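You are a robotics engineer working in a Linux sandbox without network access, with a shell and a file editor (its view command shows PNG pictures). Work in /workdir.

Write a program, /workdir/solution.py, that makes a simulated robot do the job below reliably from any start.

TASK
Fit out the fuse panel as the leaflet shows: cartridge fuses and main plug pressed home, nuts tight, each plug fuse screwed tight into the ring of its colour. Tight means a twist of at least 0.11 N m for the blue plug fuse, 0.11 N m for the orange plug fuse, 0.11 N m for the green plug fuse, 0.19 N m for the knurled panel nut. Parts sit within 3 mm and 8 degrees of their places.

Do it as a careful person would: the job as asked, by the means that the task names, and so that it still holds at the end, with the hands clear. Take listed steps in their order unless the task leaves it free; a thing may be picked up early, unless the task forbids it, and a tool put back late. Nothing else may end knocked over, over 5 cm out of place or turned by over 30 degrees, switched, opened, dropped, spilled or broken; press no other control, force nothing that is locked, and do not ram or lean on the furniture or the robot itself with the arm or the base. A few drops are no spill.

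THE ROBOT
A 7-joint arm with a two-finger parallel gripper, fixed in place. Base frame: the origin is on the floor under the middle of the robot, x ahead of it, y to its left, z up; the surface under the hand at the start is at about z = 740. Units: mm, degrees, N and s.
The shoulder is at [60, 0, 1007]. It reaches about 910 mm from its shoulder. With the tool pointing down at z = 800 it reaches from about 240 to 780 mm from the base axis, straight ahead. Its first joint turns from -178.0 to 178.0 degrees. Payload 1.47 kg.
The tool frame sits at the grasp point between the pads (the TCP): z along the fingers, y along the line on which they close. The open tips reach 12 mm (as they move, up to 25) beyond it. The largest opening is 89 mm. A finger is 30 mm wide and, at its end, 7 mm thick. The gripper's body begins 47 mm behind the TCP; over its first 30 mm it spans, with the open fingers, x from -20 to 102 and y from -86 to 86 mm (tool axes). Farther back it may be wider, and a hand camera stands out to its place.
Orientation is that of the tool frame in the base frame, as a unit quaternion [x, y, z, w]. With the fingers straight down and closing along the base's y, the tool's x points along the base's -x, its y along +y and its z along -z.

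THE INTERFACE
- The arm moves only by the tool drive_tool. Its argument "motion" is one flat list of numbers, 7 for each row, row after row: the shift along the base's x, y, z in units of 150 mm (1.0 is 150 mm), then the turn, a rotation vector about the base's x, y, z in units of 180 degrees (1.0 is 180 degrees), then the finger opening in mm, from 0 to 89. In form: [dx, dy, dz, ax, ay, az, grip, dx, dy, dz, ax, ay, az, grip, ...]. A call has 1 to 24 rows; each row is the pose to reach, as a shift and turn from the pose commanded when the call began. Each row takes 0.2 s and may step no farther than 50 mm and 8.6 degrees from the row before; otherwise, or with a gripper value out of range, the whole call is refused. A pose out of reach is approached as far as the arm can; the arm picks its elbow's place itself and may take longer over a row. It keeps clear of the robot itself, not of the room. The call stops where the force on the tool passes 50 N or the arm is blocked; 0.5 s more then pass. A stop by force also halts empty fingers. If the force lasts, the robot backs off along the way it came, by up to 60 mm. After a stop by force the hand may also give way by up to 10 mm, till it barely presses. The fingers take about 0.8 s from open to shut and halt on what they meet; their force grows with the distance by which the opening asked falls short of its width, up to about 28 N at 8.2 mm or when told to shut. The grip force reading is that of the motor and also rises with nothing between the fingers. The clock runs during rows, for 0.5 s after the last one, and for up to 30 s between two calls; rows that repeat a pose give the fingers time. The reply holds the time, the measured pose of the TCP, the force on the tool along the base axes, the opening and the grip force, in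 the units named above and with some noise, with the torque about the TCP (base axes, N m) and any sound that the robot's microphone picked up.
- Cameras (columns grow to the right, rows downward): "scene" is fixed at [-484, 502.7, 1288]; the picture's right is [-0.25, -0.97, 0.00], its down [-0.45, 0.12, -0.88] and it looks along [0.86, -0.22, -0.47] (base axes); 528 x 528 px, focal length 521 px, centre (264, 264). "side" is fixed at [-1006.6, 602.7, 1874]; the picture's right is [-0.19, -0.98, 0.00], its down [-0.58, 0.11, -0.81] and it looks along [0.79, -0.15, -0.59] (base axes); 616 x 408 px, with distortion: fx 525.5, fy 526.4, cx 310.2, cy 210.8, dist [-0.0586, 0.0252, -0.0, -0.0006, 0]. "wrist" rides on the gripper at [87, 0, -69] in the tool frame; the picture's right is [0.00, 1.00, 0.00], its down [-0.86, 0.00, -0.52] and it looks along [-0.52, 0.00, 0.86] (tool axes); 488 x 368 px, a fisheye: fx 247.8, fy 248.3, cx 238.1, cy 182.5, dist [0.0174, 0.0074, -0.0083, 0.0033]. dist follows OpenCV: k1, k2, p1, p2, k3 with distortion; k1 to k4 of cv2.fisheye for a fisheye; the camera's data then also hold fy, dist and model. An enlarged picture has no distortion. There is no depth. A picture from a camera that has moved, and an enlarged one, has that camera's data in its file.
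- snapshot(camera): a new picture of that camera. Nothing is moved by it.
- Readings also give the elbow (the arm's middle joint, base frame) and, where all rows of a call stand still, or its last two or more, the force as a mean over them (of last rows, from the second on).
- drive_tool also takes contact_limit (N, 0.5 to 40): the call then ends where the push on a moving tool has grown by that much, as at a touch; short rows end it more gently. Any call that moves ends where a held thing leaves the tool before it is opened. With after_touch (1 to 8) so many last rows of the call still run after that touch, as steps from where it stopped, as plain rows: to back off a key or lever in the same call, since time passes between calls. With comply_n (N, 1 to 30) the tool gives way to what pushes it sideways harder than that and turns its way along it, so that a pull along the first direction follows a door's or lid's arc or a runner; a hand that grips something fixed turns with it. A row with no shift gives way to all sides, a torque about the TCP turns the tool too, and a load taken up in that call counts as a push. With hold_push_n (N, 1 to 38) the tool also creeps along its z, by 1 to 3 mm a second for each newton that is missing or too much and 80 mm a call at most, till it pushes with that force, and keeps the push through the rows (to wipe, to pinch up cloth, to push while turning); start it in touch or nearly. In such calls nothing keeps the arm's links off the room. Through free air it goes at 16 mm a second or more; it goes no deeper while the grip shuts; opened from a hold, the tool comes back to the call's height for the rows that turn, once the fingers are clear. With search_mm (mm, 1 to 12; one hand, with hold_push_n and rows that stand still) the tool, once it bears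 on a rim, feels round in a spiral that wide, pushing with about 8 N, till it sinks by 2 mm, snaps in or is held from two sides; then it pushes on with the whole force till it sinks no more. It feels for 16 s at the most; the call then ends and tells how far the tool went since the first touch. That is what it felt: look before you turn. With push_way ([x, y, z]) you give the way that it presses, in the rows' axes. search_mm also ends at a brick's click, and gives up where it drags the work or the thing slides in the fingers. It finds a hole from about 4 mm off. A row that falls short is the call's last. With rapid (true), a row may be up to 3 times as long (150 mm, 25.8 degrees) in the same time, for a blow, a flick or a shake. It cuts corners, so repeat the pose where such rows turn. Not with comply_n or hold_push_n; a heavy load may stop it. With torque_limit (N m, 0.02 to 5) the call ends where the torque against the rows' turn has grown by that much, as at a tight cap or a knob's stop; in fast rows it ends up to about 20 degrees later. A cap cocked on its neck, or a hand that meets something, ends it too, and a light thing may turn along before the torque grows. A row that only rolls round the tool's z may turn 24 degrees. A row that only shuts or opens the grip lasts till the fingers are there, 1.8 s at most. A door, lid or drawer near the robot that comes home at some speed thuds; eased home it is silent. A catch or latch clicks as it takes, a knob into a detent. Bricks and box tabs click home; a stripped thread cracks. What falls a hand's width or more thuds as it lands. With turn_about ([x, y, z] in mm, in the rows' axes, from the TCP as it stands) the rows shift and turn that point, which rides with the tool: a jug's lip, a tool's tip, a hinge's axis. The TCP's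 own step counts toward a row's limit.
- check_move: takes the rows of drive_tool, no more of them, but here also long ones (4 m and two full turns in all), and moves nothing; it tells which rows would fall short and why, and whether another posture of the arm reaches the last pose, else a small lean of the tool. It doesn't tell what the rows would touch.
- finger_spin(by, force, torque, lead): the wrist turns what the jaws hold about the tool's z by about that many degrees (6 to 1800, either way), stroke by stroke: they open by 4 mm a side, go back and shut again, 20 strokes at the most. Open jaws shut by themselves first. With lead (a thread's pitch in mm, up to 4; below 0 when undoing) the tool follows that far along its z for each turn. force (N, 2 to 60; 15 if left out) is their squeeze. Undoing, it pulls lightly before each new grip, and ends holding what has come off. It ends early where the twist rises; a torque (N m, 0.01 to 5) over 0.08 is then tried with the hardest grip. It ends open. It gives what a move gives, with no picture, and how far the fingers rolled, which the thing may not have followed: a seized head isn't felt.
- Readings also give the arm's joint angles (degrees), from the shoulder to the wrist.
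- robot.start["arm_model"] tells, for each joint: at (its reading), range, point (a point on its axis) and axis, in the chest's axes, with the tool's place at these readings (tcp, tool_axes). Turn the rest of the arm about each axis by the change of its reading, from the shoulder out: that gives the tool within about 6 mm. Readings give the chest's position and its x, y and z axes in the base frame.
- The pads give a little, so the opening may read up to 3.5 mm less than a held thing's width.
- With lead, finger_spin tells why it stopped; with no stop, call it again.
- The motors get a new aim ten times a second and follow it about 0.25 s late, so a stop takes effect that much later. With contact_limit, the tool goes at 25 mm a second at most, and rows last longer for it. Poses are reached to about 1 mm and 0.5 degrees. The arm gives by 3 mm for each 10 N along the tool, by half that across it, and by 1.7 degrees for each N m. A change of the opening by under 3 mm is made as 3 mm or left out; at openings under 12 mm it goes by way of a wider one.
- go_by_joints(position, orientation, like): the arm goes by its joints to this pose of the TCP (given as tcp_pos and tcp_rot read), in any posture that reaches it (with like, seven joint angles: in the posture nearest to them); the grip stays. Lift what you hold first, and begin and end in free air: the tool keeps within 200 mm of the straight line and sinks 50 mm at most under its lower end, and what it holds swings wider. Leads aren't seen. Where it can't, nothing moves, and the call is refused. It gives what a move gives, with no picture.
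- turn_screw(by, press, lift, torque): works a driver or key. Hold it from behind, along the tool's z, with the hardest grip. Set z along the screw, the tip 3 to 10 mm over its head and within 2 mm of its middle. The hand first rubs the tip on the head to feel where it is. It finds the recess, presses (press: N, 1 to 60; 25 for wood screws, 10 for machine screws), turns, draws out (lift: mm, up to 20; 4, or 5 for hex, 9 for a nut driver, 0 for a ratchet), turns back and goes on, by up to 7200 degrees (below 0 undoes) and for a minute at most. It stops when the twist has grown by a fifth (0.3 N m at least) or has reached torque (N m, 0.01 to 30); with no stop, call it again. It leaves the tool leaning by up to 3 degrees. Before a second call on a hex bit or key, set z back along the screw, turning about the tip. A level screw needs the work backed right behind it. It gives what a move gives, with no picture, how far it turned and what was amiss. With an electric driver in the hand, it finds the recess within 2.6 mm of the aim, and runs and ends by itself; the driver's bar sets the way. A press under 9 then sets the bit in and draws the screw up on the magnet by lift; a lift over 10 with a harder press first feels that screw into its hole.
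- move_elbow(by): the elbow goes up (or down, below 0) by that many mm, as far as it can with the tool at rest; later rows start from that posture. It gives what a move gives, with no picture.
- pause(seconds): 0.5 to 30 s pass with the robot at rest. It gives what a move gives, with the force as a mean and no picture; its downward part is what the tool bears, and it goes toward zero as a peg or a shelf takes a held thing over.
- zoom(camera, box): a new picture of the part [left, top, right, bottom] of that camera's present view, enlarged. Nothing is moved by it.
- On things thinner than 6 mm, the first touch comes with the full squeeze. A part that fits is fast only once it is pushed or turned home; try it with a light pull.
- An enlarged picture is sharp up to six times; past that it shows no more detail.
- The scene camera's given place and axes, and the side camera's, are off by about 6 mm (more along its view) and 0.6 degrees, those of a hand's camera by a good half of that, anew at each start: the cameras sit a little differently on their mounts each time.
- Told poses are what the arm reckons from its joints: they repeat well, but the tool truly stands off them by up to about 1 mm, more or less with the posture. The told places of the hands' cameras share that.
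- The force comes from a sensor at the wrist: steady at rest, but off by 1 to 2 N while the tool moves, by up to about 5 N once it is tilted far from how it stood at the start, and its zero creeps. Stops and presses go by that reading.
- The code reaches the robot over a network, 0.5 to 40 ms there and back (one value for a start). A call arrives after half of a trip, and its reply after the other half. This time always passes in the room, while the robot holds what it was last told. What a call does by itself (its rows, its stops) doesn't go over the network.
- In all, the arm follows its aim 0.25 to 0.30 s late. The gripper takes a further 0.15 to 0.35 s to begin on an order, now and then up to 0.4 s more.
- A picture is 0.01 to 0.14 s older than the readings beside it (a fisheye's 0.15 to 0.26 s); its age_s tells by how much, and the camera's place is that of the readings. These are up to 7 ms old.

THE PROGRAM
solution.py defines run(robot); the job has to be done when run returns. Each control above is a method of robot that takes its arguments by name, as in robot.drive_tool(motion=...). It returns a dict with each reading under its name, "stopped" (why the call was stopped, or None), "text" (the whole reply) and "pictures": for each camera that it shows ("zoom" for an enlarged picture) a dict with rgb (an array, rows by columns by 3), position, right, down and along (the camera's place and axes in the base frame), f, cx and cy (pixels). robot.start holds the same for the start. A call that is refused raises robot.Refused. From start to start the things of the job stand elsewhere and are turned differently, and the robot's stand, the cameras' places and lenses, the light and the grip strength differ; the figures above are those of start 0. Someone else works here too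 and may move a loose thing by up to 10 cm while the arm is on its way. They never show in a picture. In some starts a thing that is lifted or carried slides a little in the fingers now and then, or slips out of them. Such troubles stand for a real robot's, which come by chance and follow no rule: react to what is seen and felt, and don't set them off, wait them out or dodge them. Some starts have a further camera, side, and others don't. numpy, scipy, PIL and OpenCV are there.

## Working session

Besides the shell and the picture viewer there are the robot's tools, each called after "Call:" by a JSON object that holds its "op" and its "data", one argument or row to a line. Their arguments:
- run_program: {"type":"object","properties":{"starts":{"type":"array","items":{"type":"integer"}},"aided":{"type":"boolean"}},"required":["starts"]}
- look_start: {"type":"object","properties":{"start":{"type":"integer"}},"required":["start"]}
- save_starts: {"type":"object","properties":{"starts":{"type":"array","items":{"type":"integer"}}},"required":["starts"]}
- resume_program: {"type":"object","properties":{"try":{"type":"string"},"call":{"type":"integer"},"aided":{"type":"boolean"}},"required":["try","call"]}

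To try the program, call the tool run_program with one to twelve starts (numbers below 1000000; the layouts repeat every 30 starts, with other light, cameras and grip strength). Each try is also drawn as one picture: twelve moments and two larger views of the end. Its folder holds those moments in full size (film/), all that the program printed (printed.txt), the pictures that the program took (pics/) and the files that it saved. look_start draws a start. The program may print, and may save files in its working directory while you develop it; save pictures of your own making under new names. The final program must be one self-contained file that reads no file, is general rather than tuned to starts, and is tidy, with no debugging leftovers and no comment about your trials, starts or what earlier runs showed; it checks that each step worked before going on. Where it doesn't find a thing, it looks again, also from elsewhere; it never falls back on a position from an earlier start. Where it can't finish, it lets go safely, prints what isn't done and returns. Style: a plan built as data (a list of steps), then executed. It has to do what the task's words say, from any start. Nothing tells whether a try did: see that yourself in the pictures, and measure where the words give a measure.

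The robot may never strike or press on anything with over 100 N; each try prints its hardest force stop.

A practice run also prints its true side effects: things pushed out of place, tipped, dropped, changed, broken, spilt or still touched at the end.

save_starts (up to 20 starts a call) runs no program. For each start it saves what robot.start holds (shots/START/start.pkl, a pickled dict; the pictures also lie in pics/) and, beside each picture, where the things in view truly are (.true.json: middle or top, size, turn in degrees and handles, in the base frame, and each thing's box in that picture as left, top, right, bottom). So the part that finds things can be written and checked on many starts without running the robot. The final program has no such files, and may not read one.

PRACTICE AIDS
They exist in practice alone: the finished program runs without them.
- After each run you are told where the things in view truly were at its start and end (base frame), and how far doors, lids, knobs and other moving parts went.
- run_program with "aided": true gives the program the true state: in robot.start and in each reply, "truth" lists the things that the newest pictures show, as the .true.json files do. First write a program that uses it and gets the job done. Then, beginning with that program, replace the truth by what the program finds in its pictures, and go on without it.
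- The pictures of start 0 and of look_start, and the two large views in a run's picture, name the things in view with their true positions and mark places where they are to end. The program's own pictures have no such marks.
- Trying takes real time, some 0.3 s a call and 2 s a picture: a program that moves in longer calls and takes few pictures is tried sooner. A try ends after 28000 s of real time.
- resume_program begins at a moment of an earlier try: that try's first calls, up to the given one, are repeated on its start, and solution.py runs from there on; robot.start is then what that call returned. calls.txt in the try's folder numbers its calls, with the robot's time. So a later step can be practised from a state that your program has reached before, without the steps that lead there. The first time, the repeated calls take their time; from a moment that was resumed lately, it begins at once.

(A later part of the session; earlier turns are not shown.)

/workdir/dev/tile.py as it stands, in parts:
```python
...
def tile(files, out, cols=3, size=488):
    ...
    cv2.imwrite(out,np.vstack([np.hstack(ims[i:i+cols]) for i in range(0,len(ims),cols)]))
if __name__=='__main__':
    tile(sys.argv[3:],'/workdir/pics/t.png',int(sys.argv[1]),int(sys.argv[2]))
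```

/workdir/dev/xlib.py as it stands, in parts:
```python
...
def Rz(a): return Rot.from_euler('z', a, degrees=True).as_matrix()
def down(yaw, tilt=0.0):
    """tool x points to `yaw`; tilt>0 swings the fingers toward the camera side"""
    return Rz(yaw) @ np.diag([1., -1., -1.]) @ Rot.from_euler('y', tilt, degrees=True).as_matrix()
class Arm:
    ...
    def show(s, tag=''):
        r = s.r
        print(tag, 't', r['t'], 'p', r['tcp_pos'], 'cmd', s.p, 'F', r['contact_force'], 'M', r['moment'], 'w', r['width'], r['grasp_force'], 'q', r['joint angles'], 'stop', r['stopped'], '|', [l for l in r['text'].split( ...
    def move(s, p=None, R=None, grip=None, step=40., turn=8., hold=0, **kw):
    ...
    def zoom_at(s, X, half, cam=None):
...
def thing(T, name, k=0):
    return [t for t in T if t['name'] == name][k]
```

View /workdir/pics/t.png

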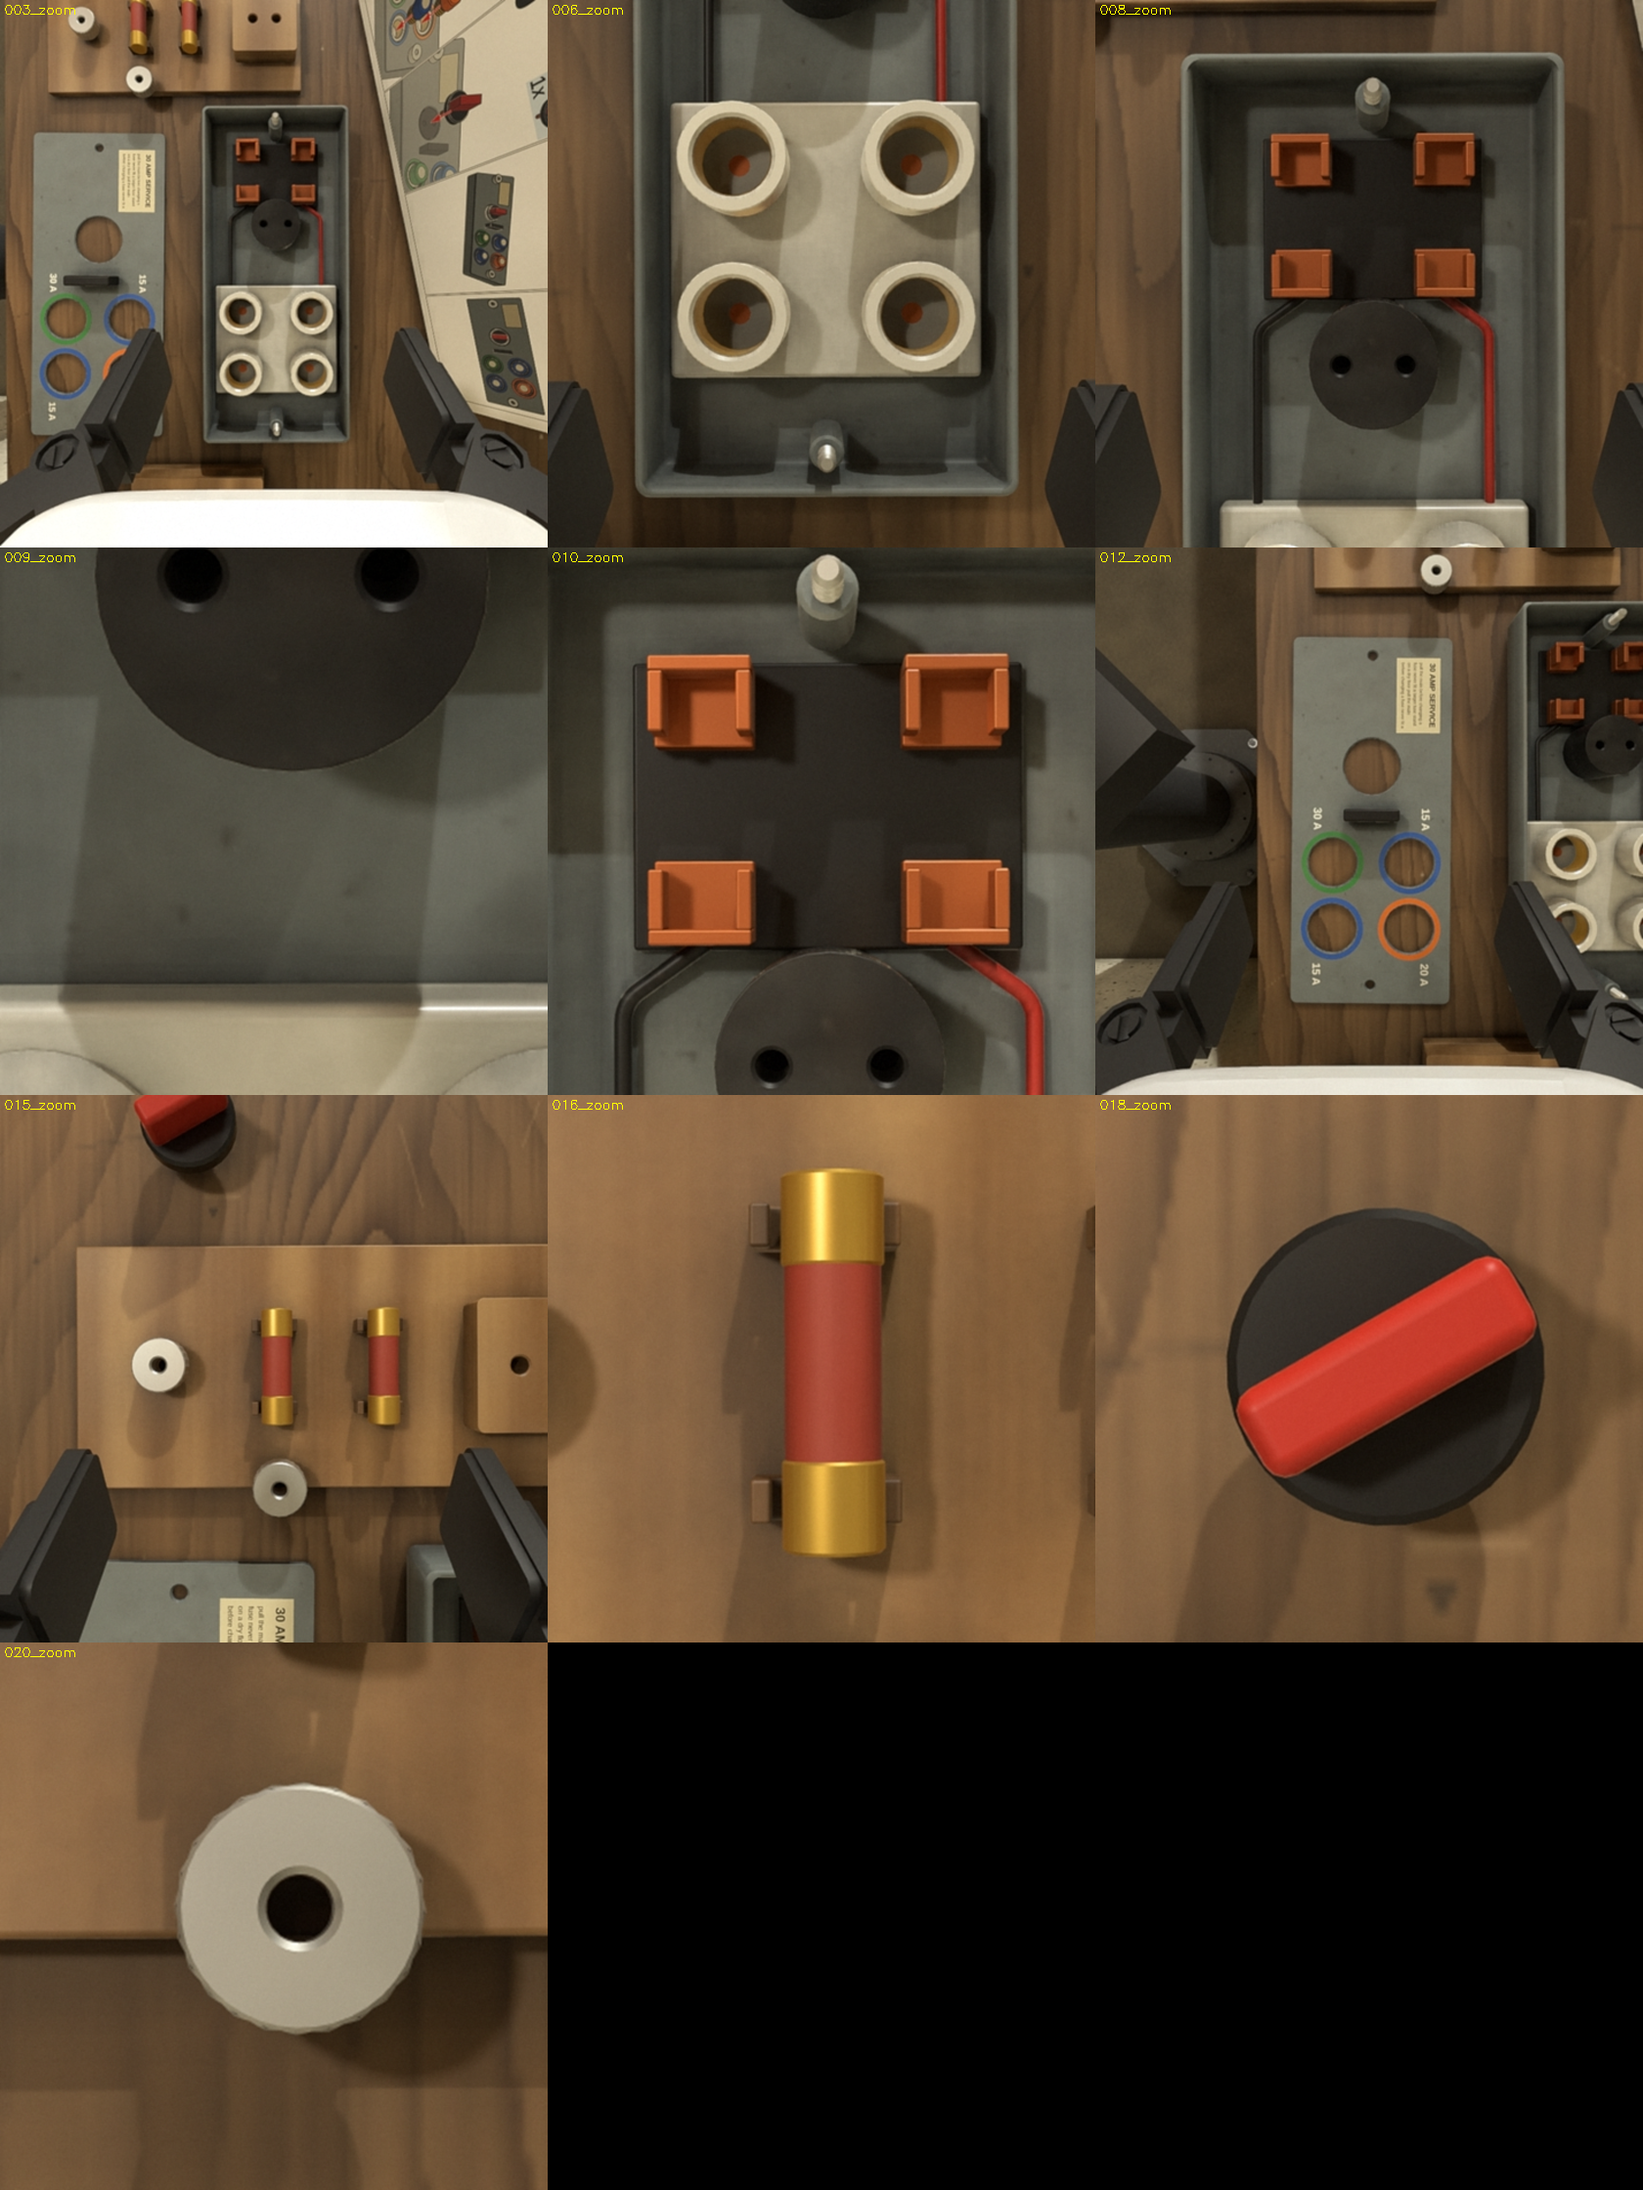

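```bash
cd /workdir; cat > dev/e2.py <<'EOF'
def run(robot):
    a = Arm(robot); T = robot.start['truth']
    P = np.array(thing(T, 'fuse panel')['centre']); ex = Rz(-45) @ [1, 0, 0]; ey = Rz(-45) @ [0, 1, 0]
    out = []
    def view(tag, X, yaw, tilt, dist, targets):
        R = down(yaw, tilt)
        p = np.array(X) - dist * (R @ [-0.518, 0, 0.856]) - R @ [87, 0, -69]
        a.move(p, R, hold=3); a.show(tag)
        for name, Y, hf in targets:
            out.append((tag, name, yaw, tilt, a.r, a.zoom_at(Y, hf)))
    a.move([400, 300, 1050], down(170)); a.show()
    U = P + [0, 0, 15]
    tg = [('sock', U + 72 * ex, 72), ('clip', U - 88 * ex, 72)]
    for yaw, tilt in ((170, 0), (135, 0), (135, 25), (90, 0), (45, 0), (0, 0), (-45, 0), (-45, 20), (-90, 0)):
        view('panel', U, yaw, tilt, 270, tg)
    C = np.array(thing(T, 'panel cover')['centre'])
    tg = [('rings', C + 72 * ex - [0, 0, 8], 80), ('label', C - 75 * ex - [0, 0, 8], 80), ('handle', C + 10 * ex, 35)]
    for yaw, tilt in ((-45, 0), (45, 0), (135, 0)):
        view('cover', C, yaw, tilt, 270, tg)
    a.move(a.p + [0, 0, 60])
    F = np.array(thing(T, 'blue plug fuse')['centre'])
    view('fuse', F, 135, 0, 200, [('fuse', F, 28)])
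    view('fuse', F, 135, 25, 200, [('fuse', F, 28)])
    a.move(a.p + [0, 0, 80], down(135))
    M = np.array(thing(T, 'main plug')['centre']); N = np.array(thing(T, 'knurled panel nut', 1)['centre']); K = np.array(thing(T, 'cartridge fuse')['centre'])
    a.move([250, 500, 950], down(135))
    view('main', M, 135, -35, 220, [('main', M, 35)])
    a.move(a.p + [0, 0, 80], down(135))
    view('main', M, 75, -35, 220, [('main', M, 35), ('nut', N, 20), ('cart', K, 35)])
    a.move(a.p + [0, 0, 80], down(75))
    view('main', N, 75, 0, 180, [('nut', N, 20), ('cart', K, 35)])
    pickle.dump(out, open('geo.pkl', 'wb'))
EOF
cat dev/xlib.py dev/e2.py > solution.py
```

```text
(no output)
```

Call:
{"op": "run_program", "data": {
  "starts": [0],
  "aided": true
}}

```text
start 0: the program ran to its end; ended at 51 s after 58 calls; force stops 0; side effects: none; picture: runs/004_start0/film.png
truly, at the start (base frame, mm): panel cover middle [344.0, 288.0, 751.0], turned -46.0 degrees; cartridge fuse middle [204.0, 498.0, 761.0], turned -45.0 degrees; cartridge fuse middle [237.0, 532.0, 761.0], turned -45.0 degrees; knurled panel nut middle [243.0, 460.0, 755.0], turned -2.0 degrees; knurled panel nut middle [165.0, 462.0, 755.0], turned -64.0 degrees; blue plug fuse middle [483.0, 122.0, 758.0], turned -39.0 degrees; orange plug fuse middle [562.0, 28.0, 758.0], turned -65.0 degrees; green plug fuse middle [742.0, 245.0, 758.0], turned 136.0 degrees; blue plug fuse middle [640.0, 68.0, 758.0], turned 43.0 degrees; main plug middle [97.0, 549.0, 762.0], turned 165.0 degrees; fuse panel middle [463.0, 421.0, 763.0], turned -45.0 degrees; drilled fuse block middle [587.0, 191.0, 751.0], turned -45.0 degrees
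truly, at the end (base frame, mm): panel cover middle [344.0, 288.0, 751.0], turned -46.0 degrees; cartridge fuse middle [204.0, 498.0, 761.0], turned -45.0 degrees; cartridge fuse middle [237.0, 532.0, 761.0], turned -45.0 degrees; knurled panel nut middle [243.0, 460.0, 755.0], turned -2.0 degrees; knurled panel nut middle [165.0, 462.0, 755.0], turned -64.0 degrees; blue plug fuse middle [483.0, 122.0, 758.0], turned -39.0 degrees; orange plug fuse middle [562.0, 28.0, 758.0], turned -65.0 degrees; green plug fuse middle [742.0, 245.0, 758.0], turned 136.0 degrees; blue plug fuse middle [640.0, 68.0, 758.0], turned 43.0 degrees; main plug middle [97.0, 549.0, 762.0], turned 165.0 degrees; fuse parts board middle [224.0, 519.0, 752.0], turned -45.0 degrees; green mailer right inner wall middle [3.0, 715.0, 741.0], turned to -0.0 degrees (shut 90.0, open 0.0); fuse panel middle [463.0, 421.0, 763.0], turned -45.0 degrees; green mailer right wall top middle [-21.0, 740.0, 741.0], turned to -0.0 degrees (shut 90.0, open 0.0); projector bulb carton middle [170.0, 792.0, 749.0], turned -41.0 degrees; green mailer right outer wall middle [-47.0, 765.0, 741.0], turned to -0.0 degrees (shut 90.0, open 0.0)
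truly, parts that move: green mailer right inner wall turns from 90 (shut) to 0 (open) degrees: -0 at the start, -0 to -0 on the way, -0 at the end; green mailer right wall top turns from 90 (shut) to 0 (open) degrees: -0 at the start, -0 to -0 on the way, -0 at the end; green mailer right outer wall turns from 90 (shut) to 0 (open) degrees: -0 at the start, -0 to -0 on the way, -0 at the end; green mailer right front ear turns from 90 (shut) to 0 (open) degrees: -0 at the start, -0 to -0 on the way, -0 at the end
.5 (488, 488, 3)
zoom [206. 159. 269. 222.] 7.35 times; it has an f, cx and cy of its own 1820.4 248.5 183.7 (488, 488, 3)
fuse t 34.4 p [471.3, 133.7, 860.7] cmd [471.26 133.74 860.2 ] F [0.2, 0.2, -0.1] M [-0.03, 0.03, 0.0] w 88.8 0.0 q [70.5, 3.0, -52.7, 133.8, 3.4, 44.5, -119.6] stop None | ['mean force: [0.5, 0.03, -0.21]', "joints allow a turn about the tool's z of: [330.0, -50.0]"]
zoom [204. 147. 273. 217.] 6.90 times; it has an f, cx and cy of its own 1708.8 240.7 247.3 (488, 488, 3)
fuse t 36.4 p [502.3, 102.7, 857.8] cmd [502.9  102.1  857.64] F [0.2, 0.3, 0.0] M [-0.04, 0.03, 0.02] w 88.8 0.0 q [47.6, 25.0, -48.6, 112.0, 36.7, 75.4, -153.8] stop None | ['mean force: [0.28, 0.44, 0.24]', "joints allow a turn about the tool's z of: [350.0, -20.0]"]
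zoom [204. 149. 273. 219.] 6.90 times; it has an f, cx and cy of its own 1708.8 240.7 233.2 (488, 488, 3)
main t 42.9 p [41.4, 606.7, 847.6] cmd [ 32.99 613.01 844.28] F [0.0, -0.2, -0.7] M [0.0, -0.02, 0.01] w 88.8 0.0 q [103.9, 74.5, -21.1, 21.3, -1.6, 111.3, -41.9] stop None | ['out of reach, approached as far as the arm can: row 7 (row 7: the arm is stretched; short by 11.0 mm and 2.0 degrees)', "joints allow a turn about the tool's z of: [220.0, -140.0]"]
zoom [195. 137. 276. 218.] 5.91 times; it has an f, cx and cy of its own 1465.4 259.6 274.4 (488, 488, 3)
main t 46.5 p [94.1, 620.3, 878.7] cmd [120.43 636.44 844.28] F [-0.1, 0.1, -0.2] M [-0.02, 0.0, 0.0] w 88.8 0.2 q [89.5, 69.0, -13.5, 22.1, 11.6, 109.8, -14.8] stop None | ['out of reach, approached as far as the arm can: row 6 (row 6: the arm is stretched; short by 7.0 mm and 4.0 degrees)', "joints allow a turn about the tool's z of: [190.0, -160.0]"]
zoom [202. 137. 276. 211.] 6.47 times; it has an f, cx and cy of its own 1604.5 238.0 300.5 (488, 488, 3)
zoom [266. 206. 297. 237.] 7.35 times; it has an f, cx and cy of its own 1820.4 -83.3 -49.5 (488, 488, 3)
zoom [293. 186. 351. 244.] 7.21 times; it has an f, cx and cy of its own 1786.1 -402.6 -11.2 (488, 488, 3)
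main t 50.5 p [140.5, 451.4, 874.8] cmd [166.62 468.03 840.08] F [0.1, 0.4, 0.0] M [-0.05, 0.02, -0.01] w 88.8 0.0 q [96.9, -2.4, -15.9, 141.1, -13.4, 27.3, -5.9] stop None | ['mean force: [0.14, 0.05, -0.07]', "joints allow a turn about the tool's z of: [180.0, -170.0]"]
zoom [221. 151. 267. 196.] 7.35 times; it has an f, cx and cy of its own 1820.4 200.2 310.4 (488, 488, 3)
zoom [255.  99. 334. 179.] 5.56 times; it has an f, cx and cy of its own 1378.0 -94.7 506.3 (488, 488, 3)
```

```bash
cd /workdir; ls runs/004_start0/; python3 - <<'EOF'
import pickle,sys,cv2
sys.path.insert(0,'dev'); from tile import tile
G=pickle.load(open('runs/004_start0/geo.pkl','rb'))
print([(i,g[1],g[2],g[3]) for i,g in enumerate(G)])
sel=[2,3,8,9,12,13,20,23,27,28,29,30,31,32,33,34]
tile([G[i][5]['rgb'][:,:,::-1].copy() for i in sel],'pics/t.png',4,400)
EOF
```

```text
calls.txt
film
film.png
geo.pkl
pics
printed.txt
solution.py
[(0, 'sock', 170, 0), (1, 'clip', 170, 0), (2, 'sock', 135, 0), (3, 'clip', 135, 0), (4, 'sock', 135, 25), (5, 'clip', 135, 25), (6, 'sock', 90, 0), (7, 'clip', 90, 0), (8, 'sock', 45, 0), (9, 'clip', 45, 0), (10, 'sock', 0, 0), (11, 'clip', 0, 0), (12, 'sock', -45, 0), (13, 'clip', -45, 0), (14, 'sock', -45, 20), (15, 'clip', -45, 20), (16, 'sock', -90, 0), (17, 'clip', -90, 0), (18, 'rings', -45, 0), (19, 'label', -45, 0), (20, 'handle', -45, 0), (21, 'rings', 45, 0), (22, 'label', 45, 0), (23, 'handle', 45, 0), (24, 'rings', 135, 0), (25, 'label', 135, 0), (26, 'handle', 135, 0), (27, 'fuse', 135, 0), (28, 'fuse', 135, 25), (29, 'main', 135, -35), (30, 'main', 75, -35), (31, 'nut', 75, -35), (32, 'cart', 75, -35), (33, 'nut', 75, 0), (34, 'cart', 75, 0)]
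```

View /workdir/pics/t.png

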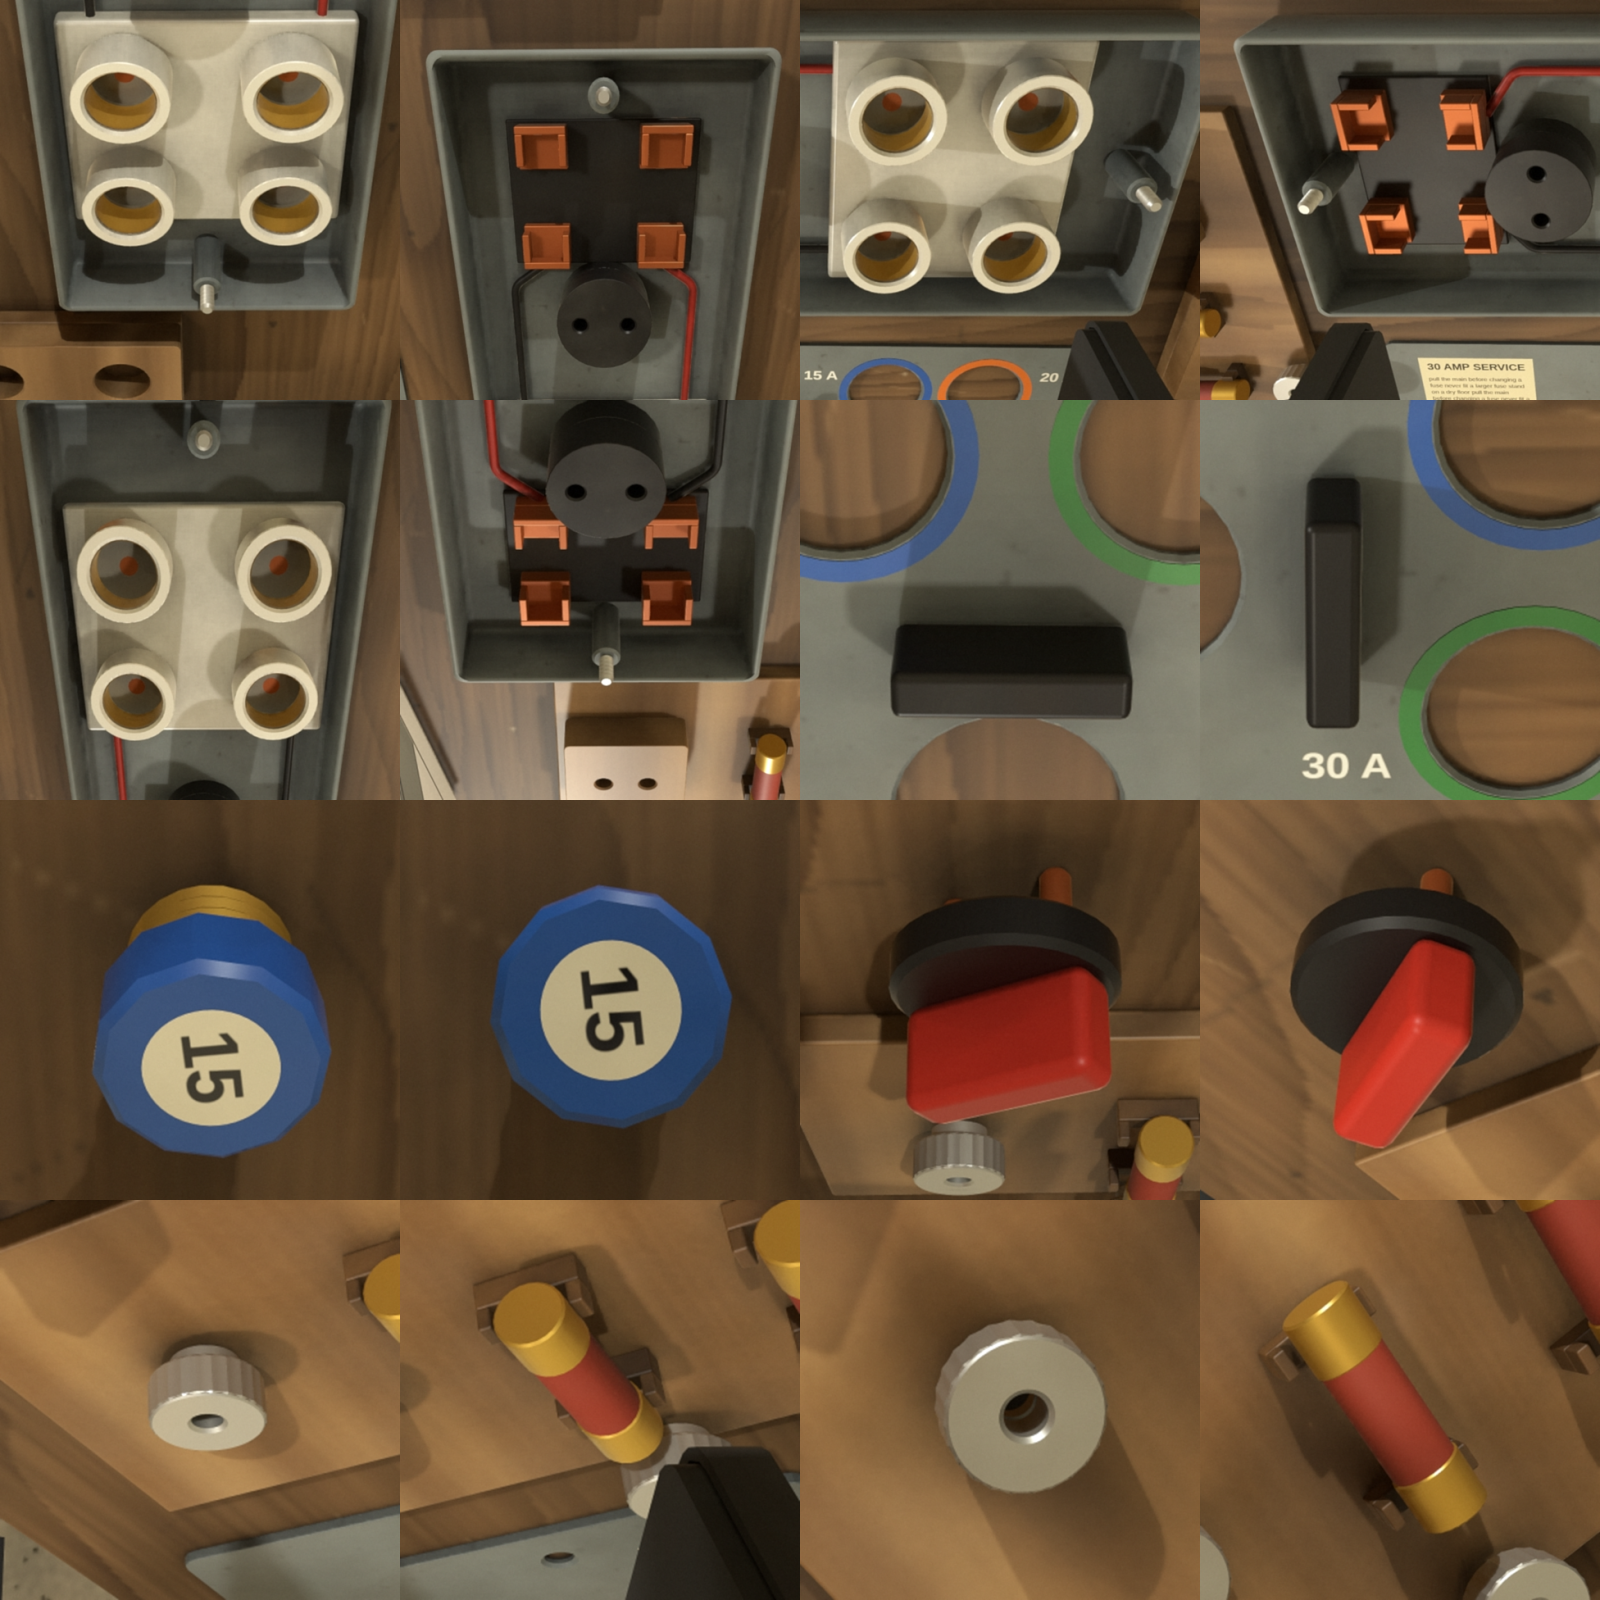

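```bash
cd /workdir; cat > dev/vlib.py <<'EOF'
import numpy as np, cv2, pickle
from scipy.spatial.transform import Rotation as Rot
from scipy.optimize import least_squares
from scipy.ndimage import map_coordinates
np.set_printoptions(precision=2, suppress=True, linewidth=160)
def Rz(a): return Rot.from_euler('z', a, degrees=True).as_matrix()
class V:
    def __init__(s, pic):
        s.rgb = pic['rgb']; s.f = pic['f']; s.c = np.array([pic['cx'], pic['cy']]) - .5
        u, _, vt = np.linalg.svd(np.array([pic['right'], pic['down'], pic['along']], float)); s.A0 = u @ vt; s.p0 = np.array(pic['position'], float)
        s.L = cv2.GaussianBlur(np.sqrt(s.rgb.astype(np.float32) / 255), (0, 0), 0.8)
        s.fix(np.zeros(6))
    def fix(s, h):
        s.A = Rot.from_rotvec(h[3:6], degrees=True).as_matrix().T @ s.A0; s.p = s.p0 + s.A0.T @ h[:3]; return s
    def project(s, X):
        v = (X - s.p) @ s.A.T; return v[..., :2] / v[..., 2:] * s.f + s.c
    def ray(s, uv):
        uv = np.asarray(uv, float); d = np.concatenate([(uv - s.c) / s.f, np.ones(uv.shape[:-1] + (1,))], -1) @ s.A; return d / np.linalg.norm(d, axis=-1, keepdims=True)
    def onz(s, uv, z):
        d = s.ray(uv); return s.p + d * ((z - s.p[2]) / d[..., 2:])
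    def edges(s, P, Q, w, sign):
        a = s.project(P); t = s.project(Q) - a; t /= np.linalg.norm(t, axis=1, keepdims=True); n = np.c_[t[:, 1], -t[:, 0]]
        k = np.arange(-w - 1, w + 1.01, .5); S = a[:, None] + n[:, None] * k[None, :, None]
        I = np.stack([map_coordinates(s.L[..., c], [S[..., 1], S[..., 0]], order=1, mode='nearest') for c in range(3)], -1)
        G = I[:, 2:] - I[:, :-2]
        g = np.where(np.any(sign != 0, axis=1)[:, None], np.einsum('nkc,nc->nk', G, sign), np.linalg.norm(G, axis=2))
        j = np.argmax(g[:, 1:-1], 1) + 1; i = np.arange(len(a)); y0, y1, y2 = g[i, j - 1], g[i, j], g[i, j + 1]
        off = k[1:-1][j] + .25 * (y0 - y2) / np.minimum(y0 - 2 * y1 + y2, -1e-9)
        ok = (y1 >= y0) & (y1 >= y2) & (y1 > .02) & (a > 3).all(1) & (a < 484).all(1)
        return a + n * off[:, None], n, ok, y1
def circle(c, r, n=48):
    t = np.arange(n) * 2 * np.pi / n; f = lambda t: np.array(c) + r * np.c_[np.cos(t), np.sin(t), 0 * t]
    return f(t), f(t + .01)
def seg(a, b, n=8, m=.12):
    a = np.array(a, float); b = np.array(b, float); t = np.linspace(m, 1 - m, n)[:, None]; return a + (b - a) * t, a + (b - a) * (t + .01)
def draw(v, P, z=2, col=(0, 255, 0), im=None):
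    if im is None: im = cv2.resize(v.rgb[:, :, ::-1], None, fx=z, fy=z, interpolation=cv2.INTER_CUBIC)
    for u in (v.project(P) + .5) * z - .5:
        if np.all(np.abs(u) < 5000): cv2.circle(im, (int(u[0] * 16), int(u[1] * 16)), 16, col, -1, cv2.LINE_AA, 4)
    return im
EOF
cat > dev/g1.py <<'EOF'
import sys; sys.path.insert(0,'/workdir/dev')
from vlib import *; from tile import tile
G=pickle.load(open('/workdir/runs/004_start0/geo.pkl','rb'))
vs=[V(g[5]) for g in G if g[1]=='sock']
def model(x):
    X,Y,Z,yaw,dx,dy,ro=x[6:13]; R=Rz(yaw); P=[];Q=[]
    for sx in(-1,1):
        for sy in(-1,1):
            p,q=circle([sx*dx,sy*dy,0],ro); P.append(p);Q.append(q)
    return np.vstack(P)@R.T+[X,Y,Z],np.vstack(Q)@R.T+[X,Y,Z]
# coarse: centres of the sockets by the holes in the white mask
obs=[]
for v in vs:
    im=v.rgb.astype(float); w=((im[...,2]>0.62*im[...,0])&(im.sum(2)>330)).astype(np.uint8)
    cs,h=cv2.findContours(w,cv2.RETR_CCOMP,cv2.CHAIN_APPROX_NONE); o=[]
    for c,hh in zip(cs,h[0]):
        if hh[3]>=0 and 2500<cv2.contourArea(c)<12000:
            e=cv2.fitEllipse(c)
            if abs(np.pi*e[1][0]*e[1][1]/4/cv2.contourArea(c)-1)<.06: o.append(e[0])
    obs.append(np.array(o)); print(len(o), (v.onz(np.array(o),783)[:,:2]-[463,421])@Rz(-45)[:2,:2] .round(3) if o else '')
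def res(x):
    X,Y,Z,yaw,dx,dy=x[6:12]; C=np.array([[sx*dx,sy*dy,0] for sx in(-1,1) for sy in(-1,1)])@Rz(yaw).T+[X,Y,Z]; r=[]
    for v,o in zip(vs,obs):
        u=v.fix(x[:6]).project(C)
        for p in o: d=u-p; r+=list(d[np.argmin(np.linalg.norm(d,axis=1))])
    return np.r_[r,x[:3]/5,x[3:6]/.5]
c=np.array([463,421,783])+Rz(-45)@[72,0,0]
r=least_squares(res,np.r_[np.zeros(6),c,-45,26,30],loss='soft_l1'); print(r.x, r.fun.std())
np.save('/workdir/dev/x1.npy',r.x)
EOF
python3 dev/g1.py
```

```text
4 [[ 79.74  28.7 ]
 [ 79.9  -31.72]
 [ 27.99  28.45]
 [ 28.09 -31.95]]
4 [[ 79.47 -28.32]
 [ 79.42  31.86]
 [ 27.77 -28.54]
 [ 27.66  31.65]]
4 [[ 84.26 -28.38]
 [ 84.24  32.22]
 [ 32.08  32.08]
 [ 32.2  -28.51]]
4 [[ 82.22 -24.88]
 [ 30.46 -25.02]
 [ 82.09  35.29]
 [ 30.41  35.02]]
4 [[ 86.81 -24.66]
 [ 34.93 -24.73]
 [ 34.72  35.54]
 [ 86.66  35.68]]
4 [[ 38.37 -27.37]
 [ 90.18 -27.22]
 [ 38.12  32.59]
 [ 90.03  33.03]]
4 [[ 38.74 -31.82]
 [ 38.52  28.45]
 [ 90.37  28.67]
 [ 90.59 -31.6 ]]
4 [[ 35.25  28.65]
 [ 35.44 -32.02]
 [ 87.34  28.75]
 [ 87.56 -31.87]]
4 [[ 35.39  25.45]
 [ 87.26  25.73]
 [ 35.71 -34.84]
 [ 87.58 -34.65]]
[ -1.77  -0.13  -0.61  -0.1    0.01   0.21 506.43 377.43 774.62 -45.02  26.97  31.34] 0.3396201069797829
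```

```bash
cd /workdir; cat > dev/g2.py <<'EOF'
import sys; sys.path.insert(0,'/workdir/dev')
from vlib import *; from tile import tile
G=pickle.load(open('/workdir/runs/004_start0/geo.pkl','rb'))
vs=[V(g[5]) for g in G if g[1]=='sock']
W=np.array([-1,-1,-1])/3**.5
def model(x):
    X,Y,Z,yaw,dx,dy,ro=x[6:13]; R=Rz(yaw); P=[];Q=[]
    for sx in(-1,1):
        for sy in(-1,1):
            p,q=circle([sx*dx,sy*dy,0],ro); P.append(p);Q.append(q)
    return np.vstack(P)@R.T+[X,Y,Z],np.vstack(Q)@R.T+[X,Y,Z]
x=np.r_[np.load('/workdir/dev/x1.npy'),18]
for w in (5,3,2,2):
    P,Q=model(x); E=[v.fix(x[:6]).edges(P,Q,w,np.tile(W,(len(P),1))) for v in vs]
    def res(x):
        P,_=model(x); return np.concatenate([(((v.fix(x[:6]).project(P)-e[0])*e[1]).sum(1))[e[2]] for v,e in zip(vs,E)]+[x[:3]/5,x[3:6]/.5])
    r=least_squares(res,x,loss='soft_l1',f_scale=.3); x=r.x; print(x,np.median(np.abs(r.fun)),len(r.fun))
print(np.sqrt(np.diag(np.linalg.inv(r.jac.T@r.jac)))*.3)
for v,e in zip(vs,E):
    P,_=model(x); d=((v.fix(x[:6]).project(P)-e[0])*e[1]).sum(1); print(np.linalg.lstsq(e[1][e[2]],d[e[2]],rcond=None)[0]*270/v.f,end=' ')
np.save('/workdir/dev/x2.npy',x)
# rectified views on given planes
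def ortho(v,z,x0,x1,y0,y1,s=6,O=np.array([463,421,0.]),R=Rz(-45)):
    xx,yy=np.meshgrid(np.arange(x0,x1,1/s),np.arange(y1,y0,-1/s)); X=np.stack([xx,yy,0*xx+z],-1)@R.T+O
    u=v.project(X).astype(np.float32); return cv2.remap(v.rgb[:,:,::-1],u[...,0],u[...,1],cv2.INTER_CUBIC)
tile([draw(v.fix(x[:6]),model(x)[0]) for v in vs[1:5:3]],'/workdir/pics/t.png',2,700)
print((x[6:9]-[463,421,740])@Rz(-45))
EOF
python3 dev/g2.py
```

```text
[ -2.07  -0.1   -0.26  -0.04   0.06  -1.04 508.08 379.49 775.1  -43.33  27.04  30.14  17.09] 0.8688335978878828 131
[  0.27   1.6    0.12   0.26  -0.43  -0.58 507.65 379.28 775.92 -43.78  26.8   29.73  17.  ] 0.7134336799183474 243
[  0.94   2.44   0.32   0.43  -0.55  -0.83 507.79 379.53 775.97 -43.48  26.73  29.65  16.96] 0.6672585031349599 240
[  1.91   2.95   0.26   0.52  -0.74  -0.78 507.79 379.48 775.96 -43.51  26.69  29.62  16.96] 0.6034180955634787 239
[0.79 0.3  1.52 0.06 0.17 0.31 0.36 0.36 0.11 0.35 0.15 0.17 0.1 ]
[-0.   -0.08] [0.08 0.11] [-0.08  0.01] [-0.02 -0.06] [-0.22 -0.03] [0.21 0.04] [-0.11 -0.03] [-0.07 -0.04] [ 0.06 -0.34] [61.03  2.32 35.96]
```

View /workdir/pics/t.png

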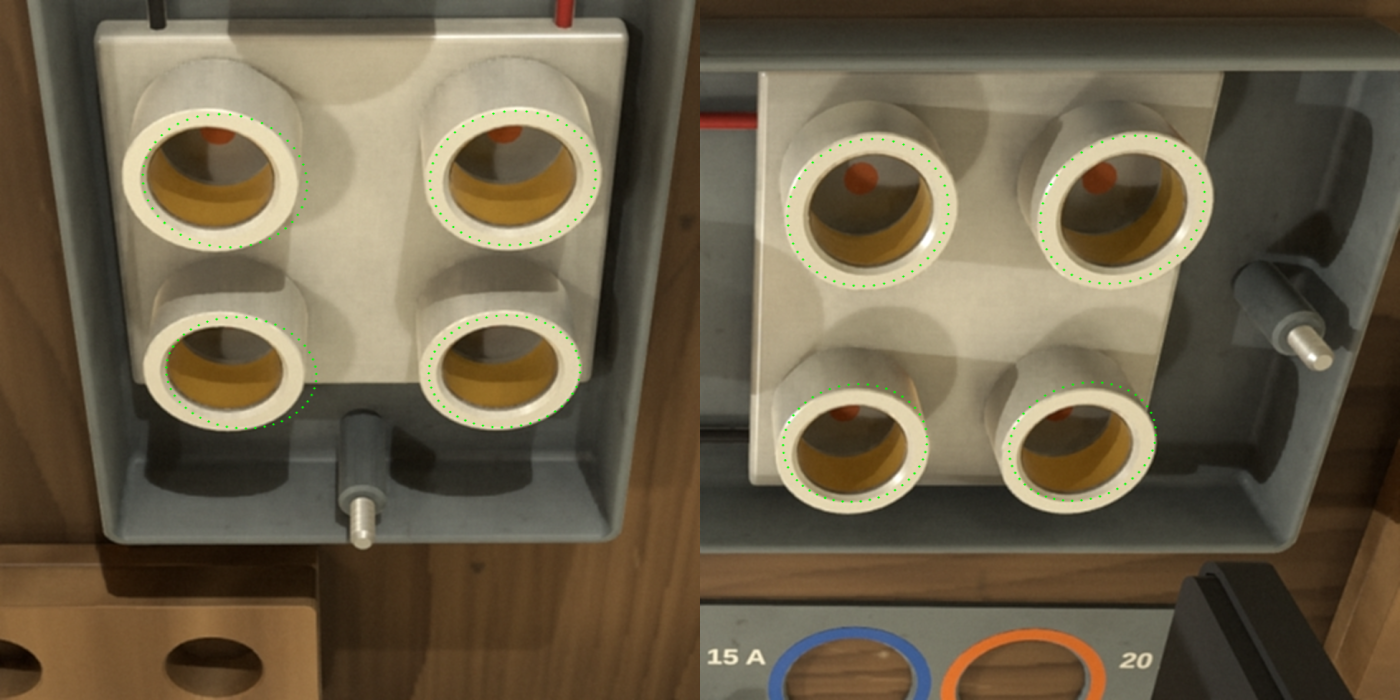

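```bash
cd /workdir; sed -i 's/n = np.c_\[t\[:, 1\], -t\[:, 0\]\]/n = np.c_[-t[:, 1], t[:, 0]]/' dev/vlib.py; python3 dev/g2.py
cat > dev/g3.py <<'EOF'
import sys; sys.path.insert(0,'/workdir/dev')
from vlib import *; from tile import tile
G=pickle.load(open('/workdir/runs/004_start0/geo.pkl','rb')); x=np.load('/workdir/dev/x2.npy')
def ortho(v,z,x0,x1,y0,y1,s=6,O=np.array([463,421,740.]),R=Rz(-45)):
    xx,yy=np.meshgrid(np.arange(x0,x1,1/s),np.arange(y1,y0,-1/s)); X=np.stack([xx,yy,0*xx+z],-1)@R.T+O
    u=v.project(X).astype(np.float32); return cv2.remap(v.rgb[:,:,::-1],u[...,0],u[...,1],cv2.INTER_CUBIC)
def sweep(names,box,zs,**kw):
    vs=[V(g[5]).fix(x[:6]) for g in G if g[1] in names]; best=[]
    for z in zs:
        I=np.array([ortho(v,z,*box,**kw).astype(float) for v in vs]); I=I[I.min(3).min((1,2))>0]
        I=np.log(I+8); m=I.mean(0); g=sum((np.diff(cv2.GaussianBlur(m,(0,0),1),axis=a)**2).mean() for a in(0,1)); best.append(g)
    z=zs[int(np.argmax(best))]; I=np.array([ortho(v,z,*box,**kw).astype(float) for v in vs]); I=I[I.min(3).min((1,2))>0]
    return z,I.mean(0).astype(np.uint8)
def grid(im,box,s,z,step=5):
    im=im.copy()
    for X in range(int(np.ceil(box[0]/step))*step,int(box[1]),step):
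        u=int(round((X-box[0])*s)); cv2.line(im,(u,0),(u,8),(0,255,0),1); cv2.putText(im,str(X),(u-12,20),0,.35,(0,255,0),1)
    for Y in range(int(np.ceil(box[2]/step))*step,int(box[3]),step):
        u=int(round((box[3]-Y)*s)); cv2.line(im,(0,u),(8,u),(0,255,0),1); cv2.putText(im,str(Y),(10,u+4),0,.35,(0,255,0),1)
    for X in range(int(np.ceil(box[0]/step))*step,int(box[1]),step):
        for Y in range(int(np.ceil(box[2]/step))*step,int(box[3]),step): im[min(int(round((box[3]-Y)*s)),im.shape[0]-1),min(int(round((X-box[0])*s)),im.shape[1]-1)]=(0,255,0)
    cv2.putText(im,f'z={z:.2f}',(40,im.shape[0]-8),0,.5,(0,255,255),1); return im
if __name__=='__main__':
    ims=[]
    for names,box,zs in [(('sock',),(125,149,-12,12),np.arange(40,50,.25)),(('sock',),(125,149,-12,12),np.arange(26,38,.25)),(('clip',),(-149,-125,-12,12),np.arange(40,50,.25)),
        (('clip',),(-128,-98,10,40),np.arange(15,32,.25)),(('clip',),(-90,-60,-40,-10),np.arange(15,32,.25)),(('clip',),(-72,-22,-25,25),np.arange(25,42,.25)),(('sock',),(10,54,10,54),np.arange(30,42,.25)),(('sock',),(130,160,45,75),np.arange(22,42,.25))]:
        s=400/(box[1]-box[0]); z,im=sweep(names,box,zs,s=s); ims.append(grid(im,box,s,z))
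    tile(ims,'/workdir/pics/t.png',4,400)
EOF
python3 dev/g3.py
```

```text
[  0.58   0.63 -39.62   0.02  -0.48   0.98 511.79 370.51 776.05 -45.91  30.74  35.77  20.94] 0.3148812087879067 1721
[  0.54   0.66 -36.91   0.03  -0.48   0.95 511.4  370.98 776.04 -45.89  30.47  35.47  20.76] 0.31972585325783554 1714
[  0.49   0.63 -36.49   0.03  -0.47   0.94 511.35 371.06 776.02 -45.87  30.43  35.43  20.73] 0.3183947873928416 1717
[  0.48   0.63 -36.47   0.03  -0.46   0.93 511.36 371.06 776.02 -45.86  30.43  35.42  20.73] 0.31931445681170256 1717
[0.24 0.08 4.43 0.01 0.05 0.08 0.68 0.75 0.04 0.09 0.44 0.51 0.3 ]
[ 0.09 -0.05] [0.07 0.07] [-0.    0.02] [0.04 0.01] [-0.11 -0.01] [0.02 0.17] [-0.02  0.04] [-0.08 -0.01] [-0.02 -0.3 ] [69.5  -1.12 36.02]/workdir/dev/g3.py:11: RuntimeWarning: Mean of empty slice.
  I=np.log(I+8); m=I.mean(0); g=sum((np.diff(cv2.GaussianBlur(m,(0,0),1),axis=a)**2).mean() for a in(0,1)); best.append(g)
numpy/_core/_methods.py:136: RuntimeWarning: invalid value encountered in divide
  ret = um.true_divide(
/workdir/dev/g3.py:13: RuntimeWarning: Mean of empty slice.
  return z,I.mean(0).astype(np.uint8)
/workdir/dev/g3.py:13: RuntimeWarning: invalid value encountered in cast
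  return z,I.mean(0).astype(np.uint8)
```

View /workdir/pics/t.png

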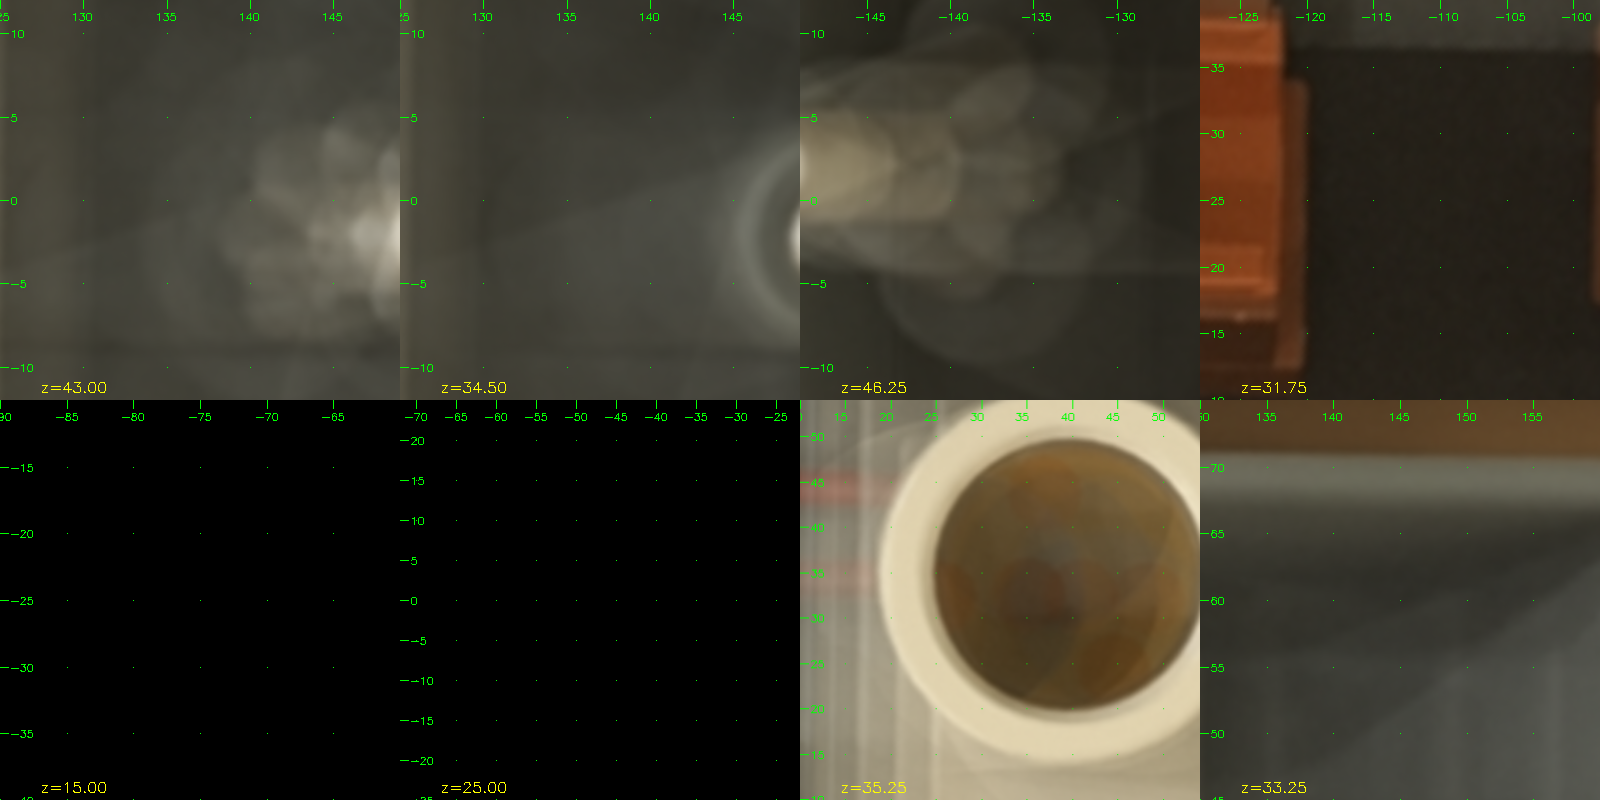

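```bash
cd /workdir; cat >> dev/vlib.py <<'EOF'
import json
def loadpic(base):
    d = json.load(open(base + '.json')); d['rgb'] = cv2.imread(base + '.png')[:, :, ::-1].copy(); return d
EOF
sed -i "s|^vs=\[V(g\[5\]) for g in G if g\[1\]=='sock'\]|vs=[V(g[5]) for g in G if g[1]=='sock']+[V(loadpic('/workdir/runs/003_start0/pics/%03d_zoom'%k)) for k in (3,6)]|" dev/g2.py; python3 dev/g2.py; python3 dev/g3.py
```

```text
[ -1.59   0.54  -7.78   0.03  -0.04   0.31 507.39 376.33 776.18 -45.15  27.6   32.1   18.8 ] 0.3383730834058844 2088
[ -1.52   0.55  -7.92   0.04  -0.06   0.32 507.41 376.3  776.14 -45.16  27.61  32.13  18.82] 0.3164160036268572 2084
[ -1.52   0.51  -7.88   0.03  -0.06   0.31 507.42 376.3  776.14 -45.16  27.61  32.13  18.81] 0.3198920914609152 2089
[ -1.52   0.51  -7.88   0.03  -0.06   0.31 507.41 376.3  776.14 -45.16  27.61  32.13  18.81] 0.3169640315743032 2090
[0.05 0.06 0.11 0.01 0.01 0.01 0.02 0.02 0.03 0.02 0.01 0.01 0.01]
[ 0.11 -0.07] [0.1  0.07] [-0.01 -0.  ] [0.05 0.04] [-0.07 -0.03] [0.01 0.14] [-0.02  0.07] [-0.08  0.  ] [-0.02 -0.33] [-0.31  0.18] [-0.02  0.03] [63.01 -0.2  36.14]/workdir/dev/g3.py:11: RuntimeWarning: Mean of empty slice.
  I=np.log(I+8); m=I.mean(0); g=sum((np.diff(cv2.GaussianBlur(m,(0,0),1),axis=a)**2).mean() for a in(0,1)); best.append(g)
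numpy/_core/_methods.py:136: RuntimeWarning: invalid value encountered in divide
  ret = um.true_divide(
/workdir/dev/g3.py:13: RuntimeWarning: Mean of empty slice.
  return z,I.mean(0).astype(np.uint8)
/workdir/dev/g3.py:13: RuntimeWarning: invalid value encountered in cast
  return z,I.mean(0).astype(np.uint8)
```

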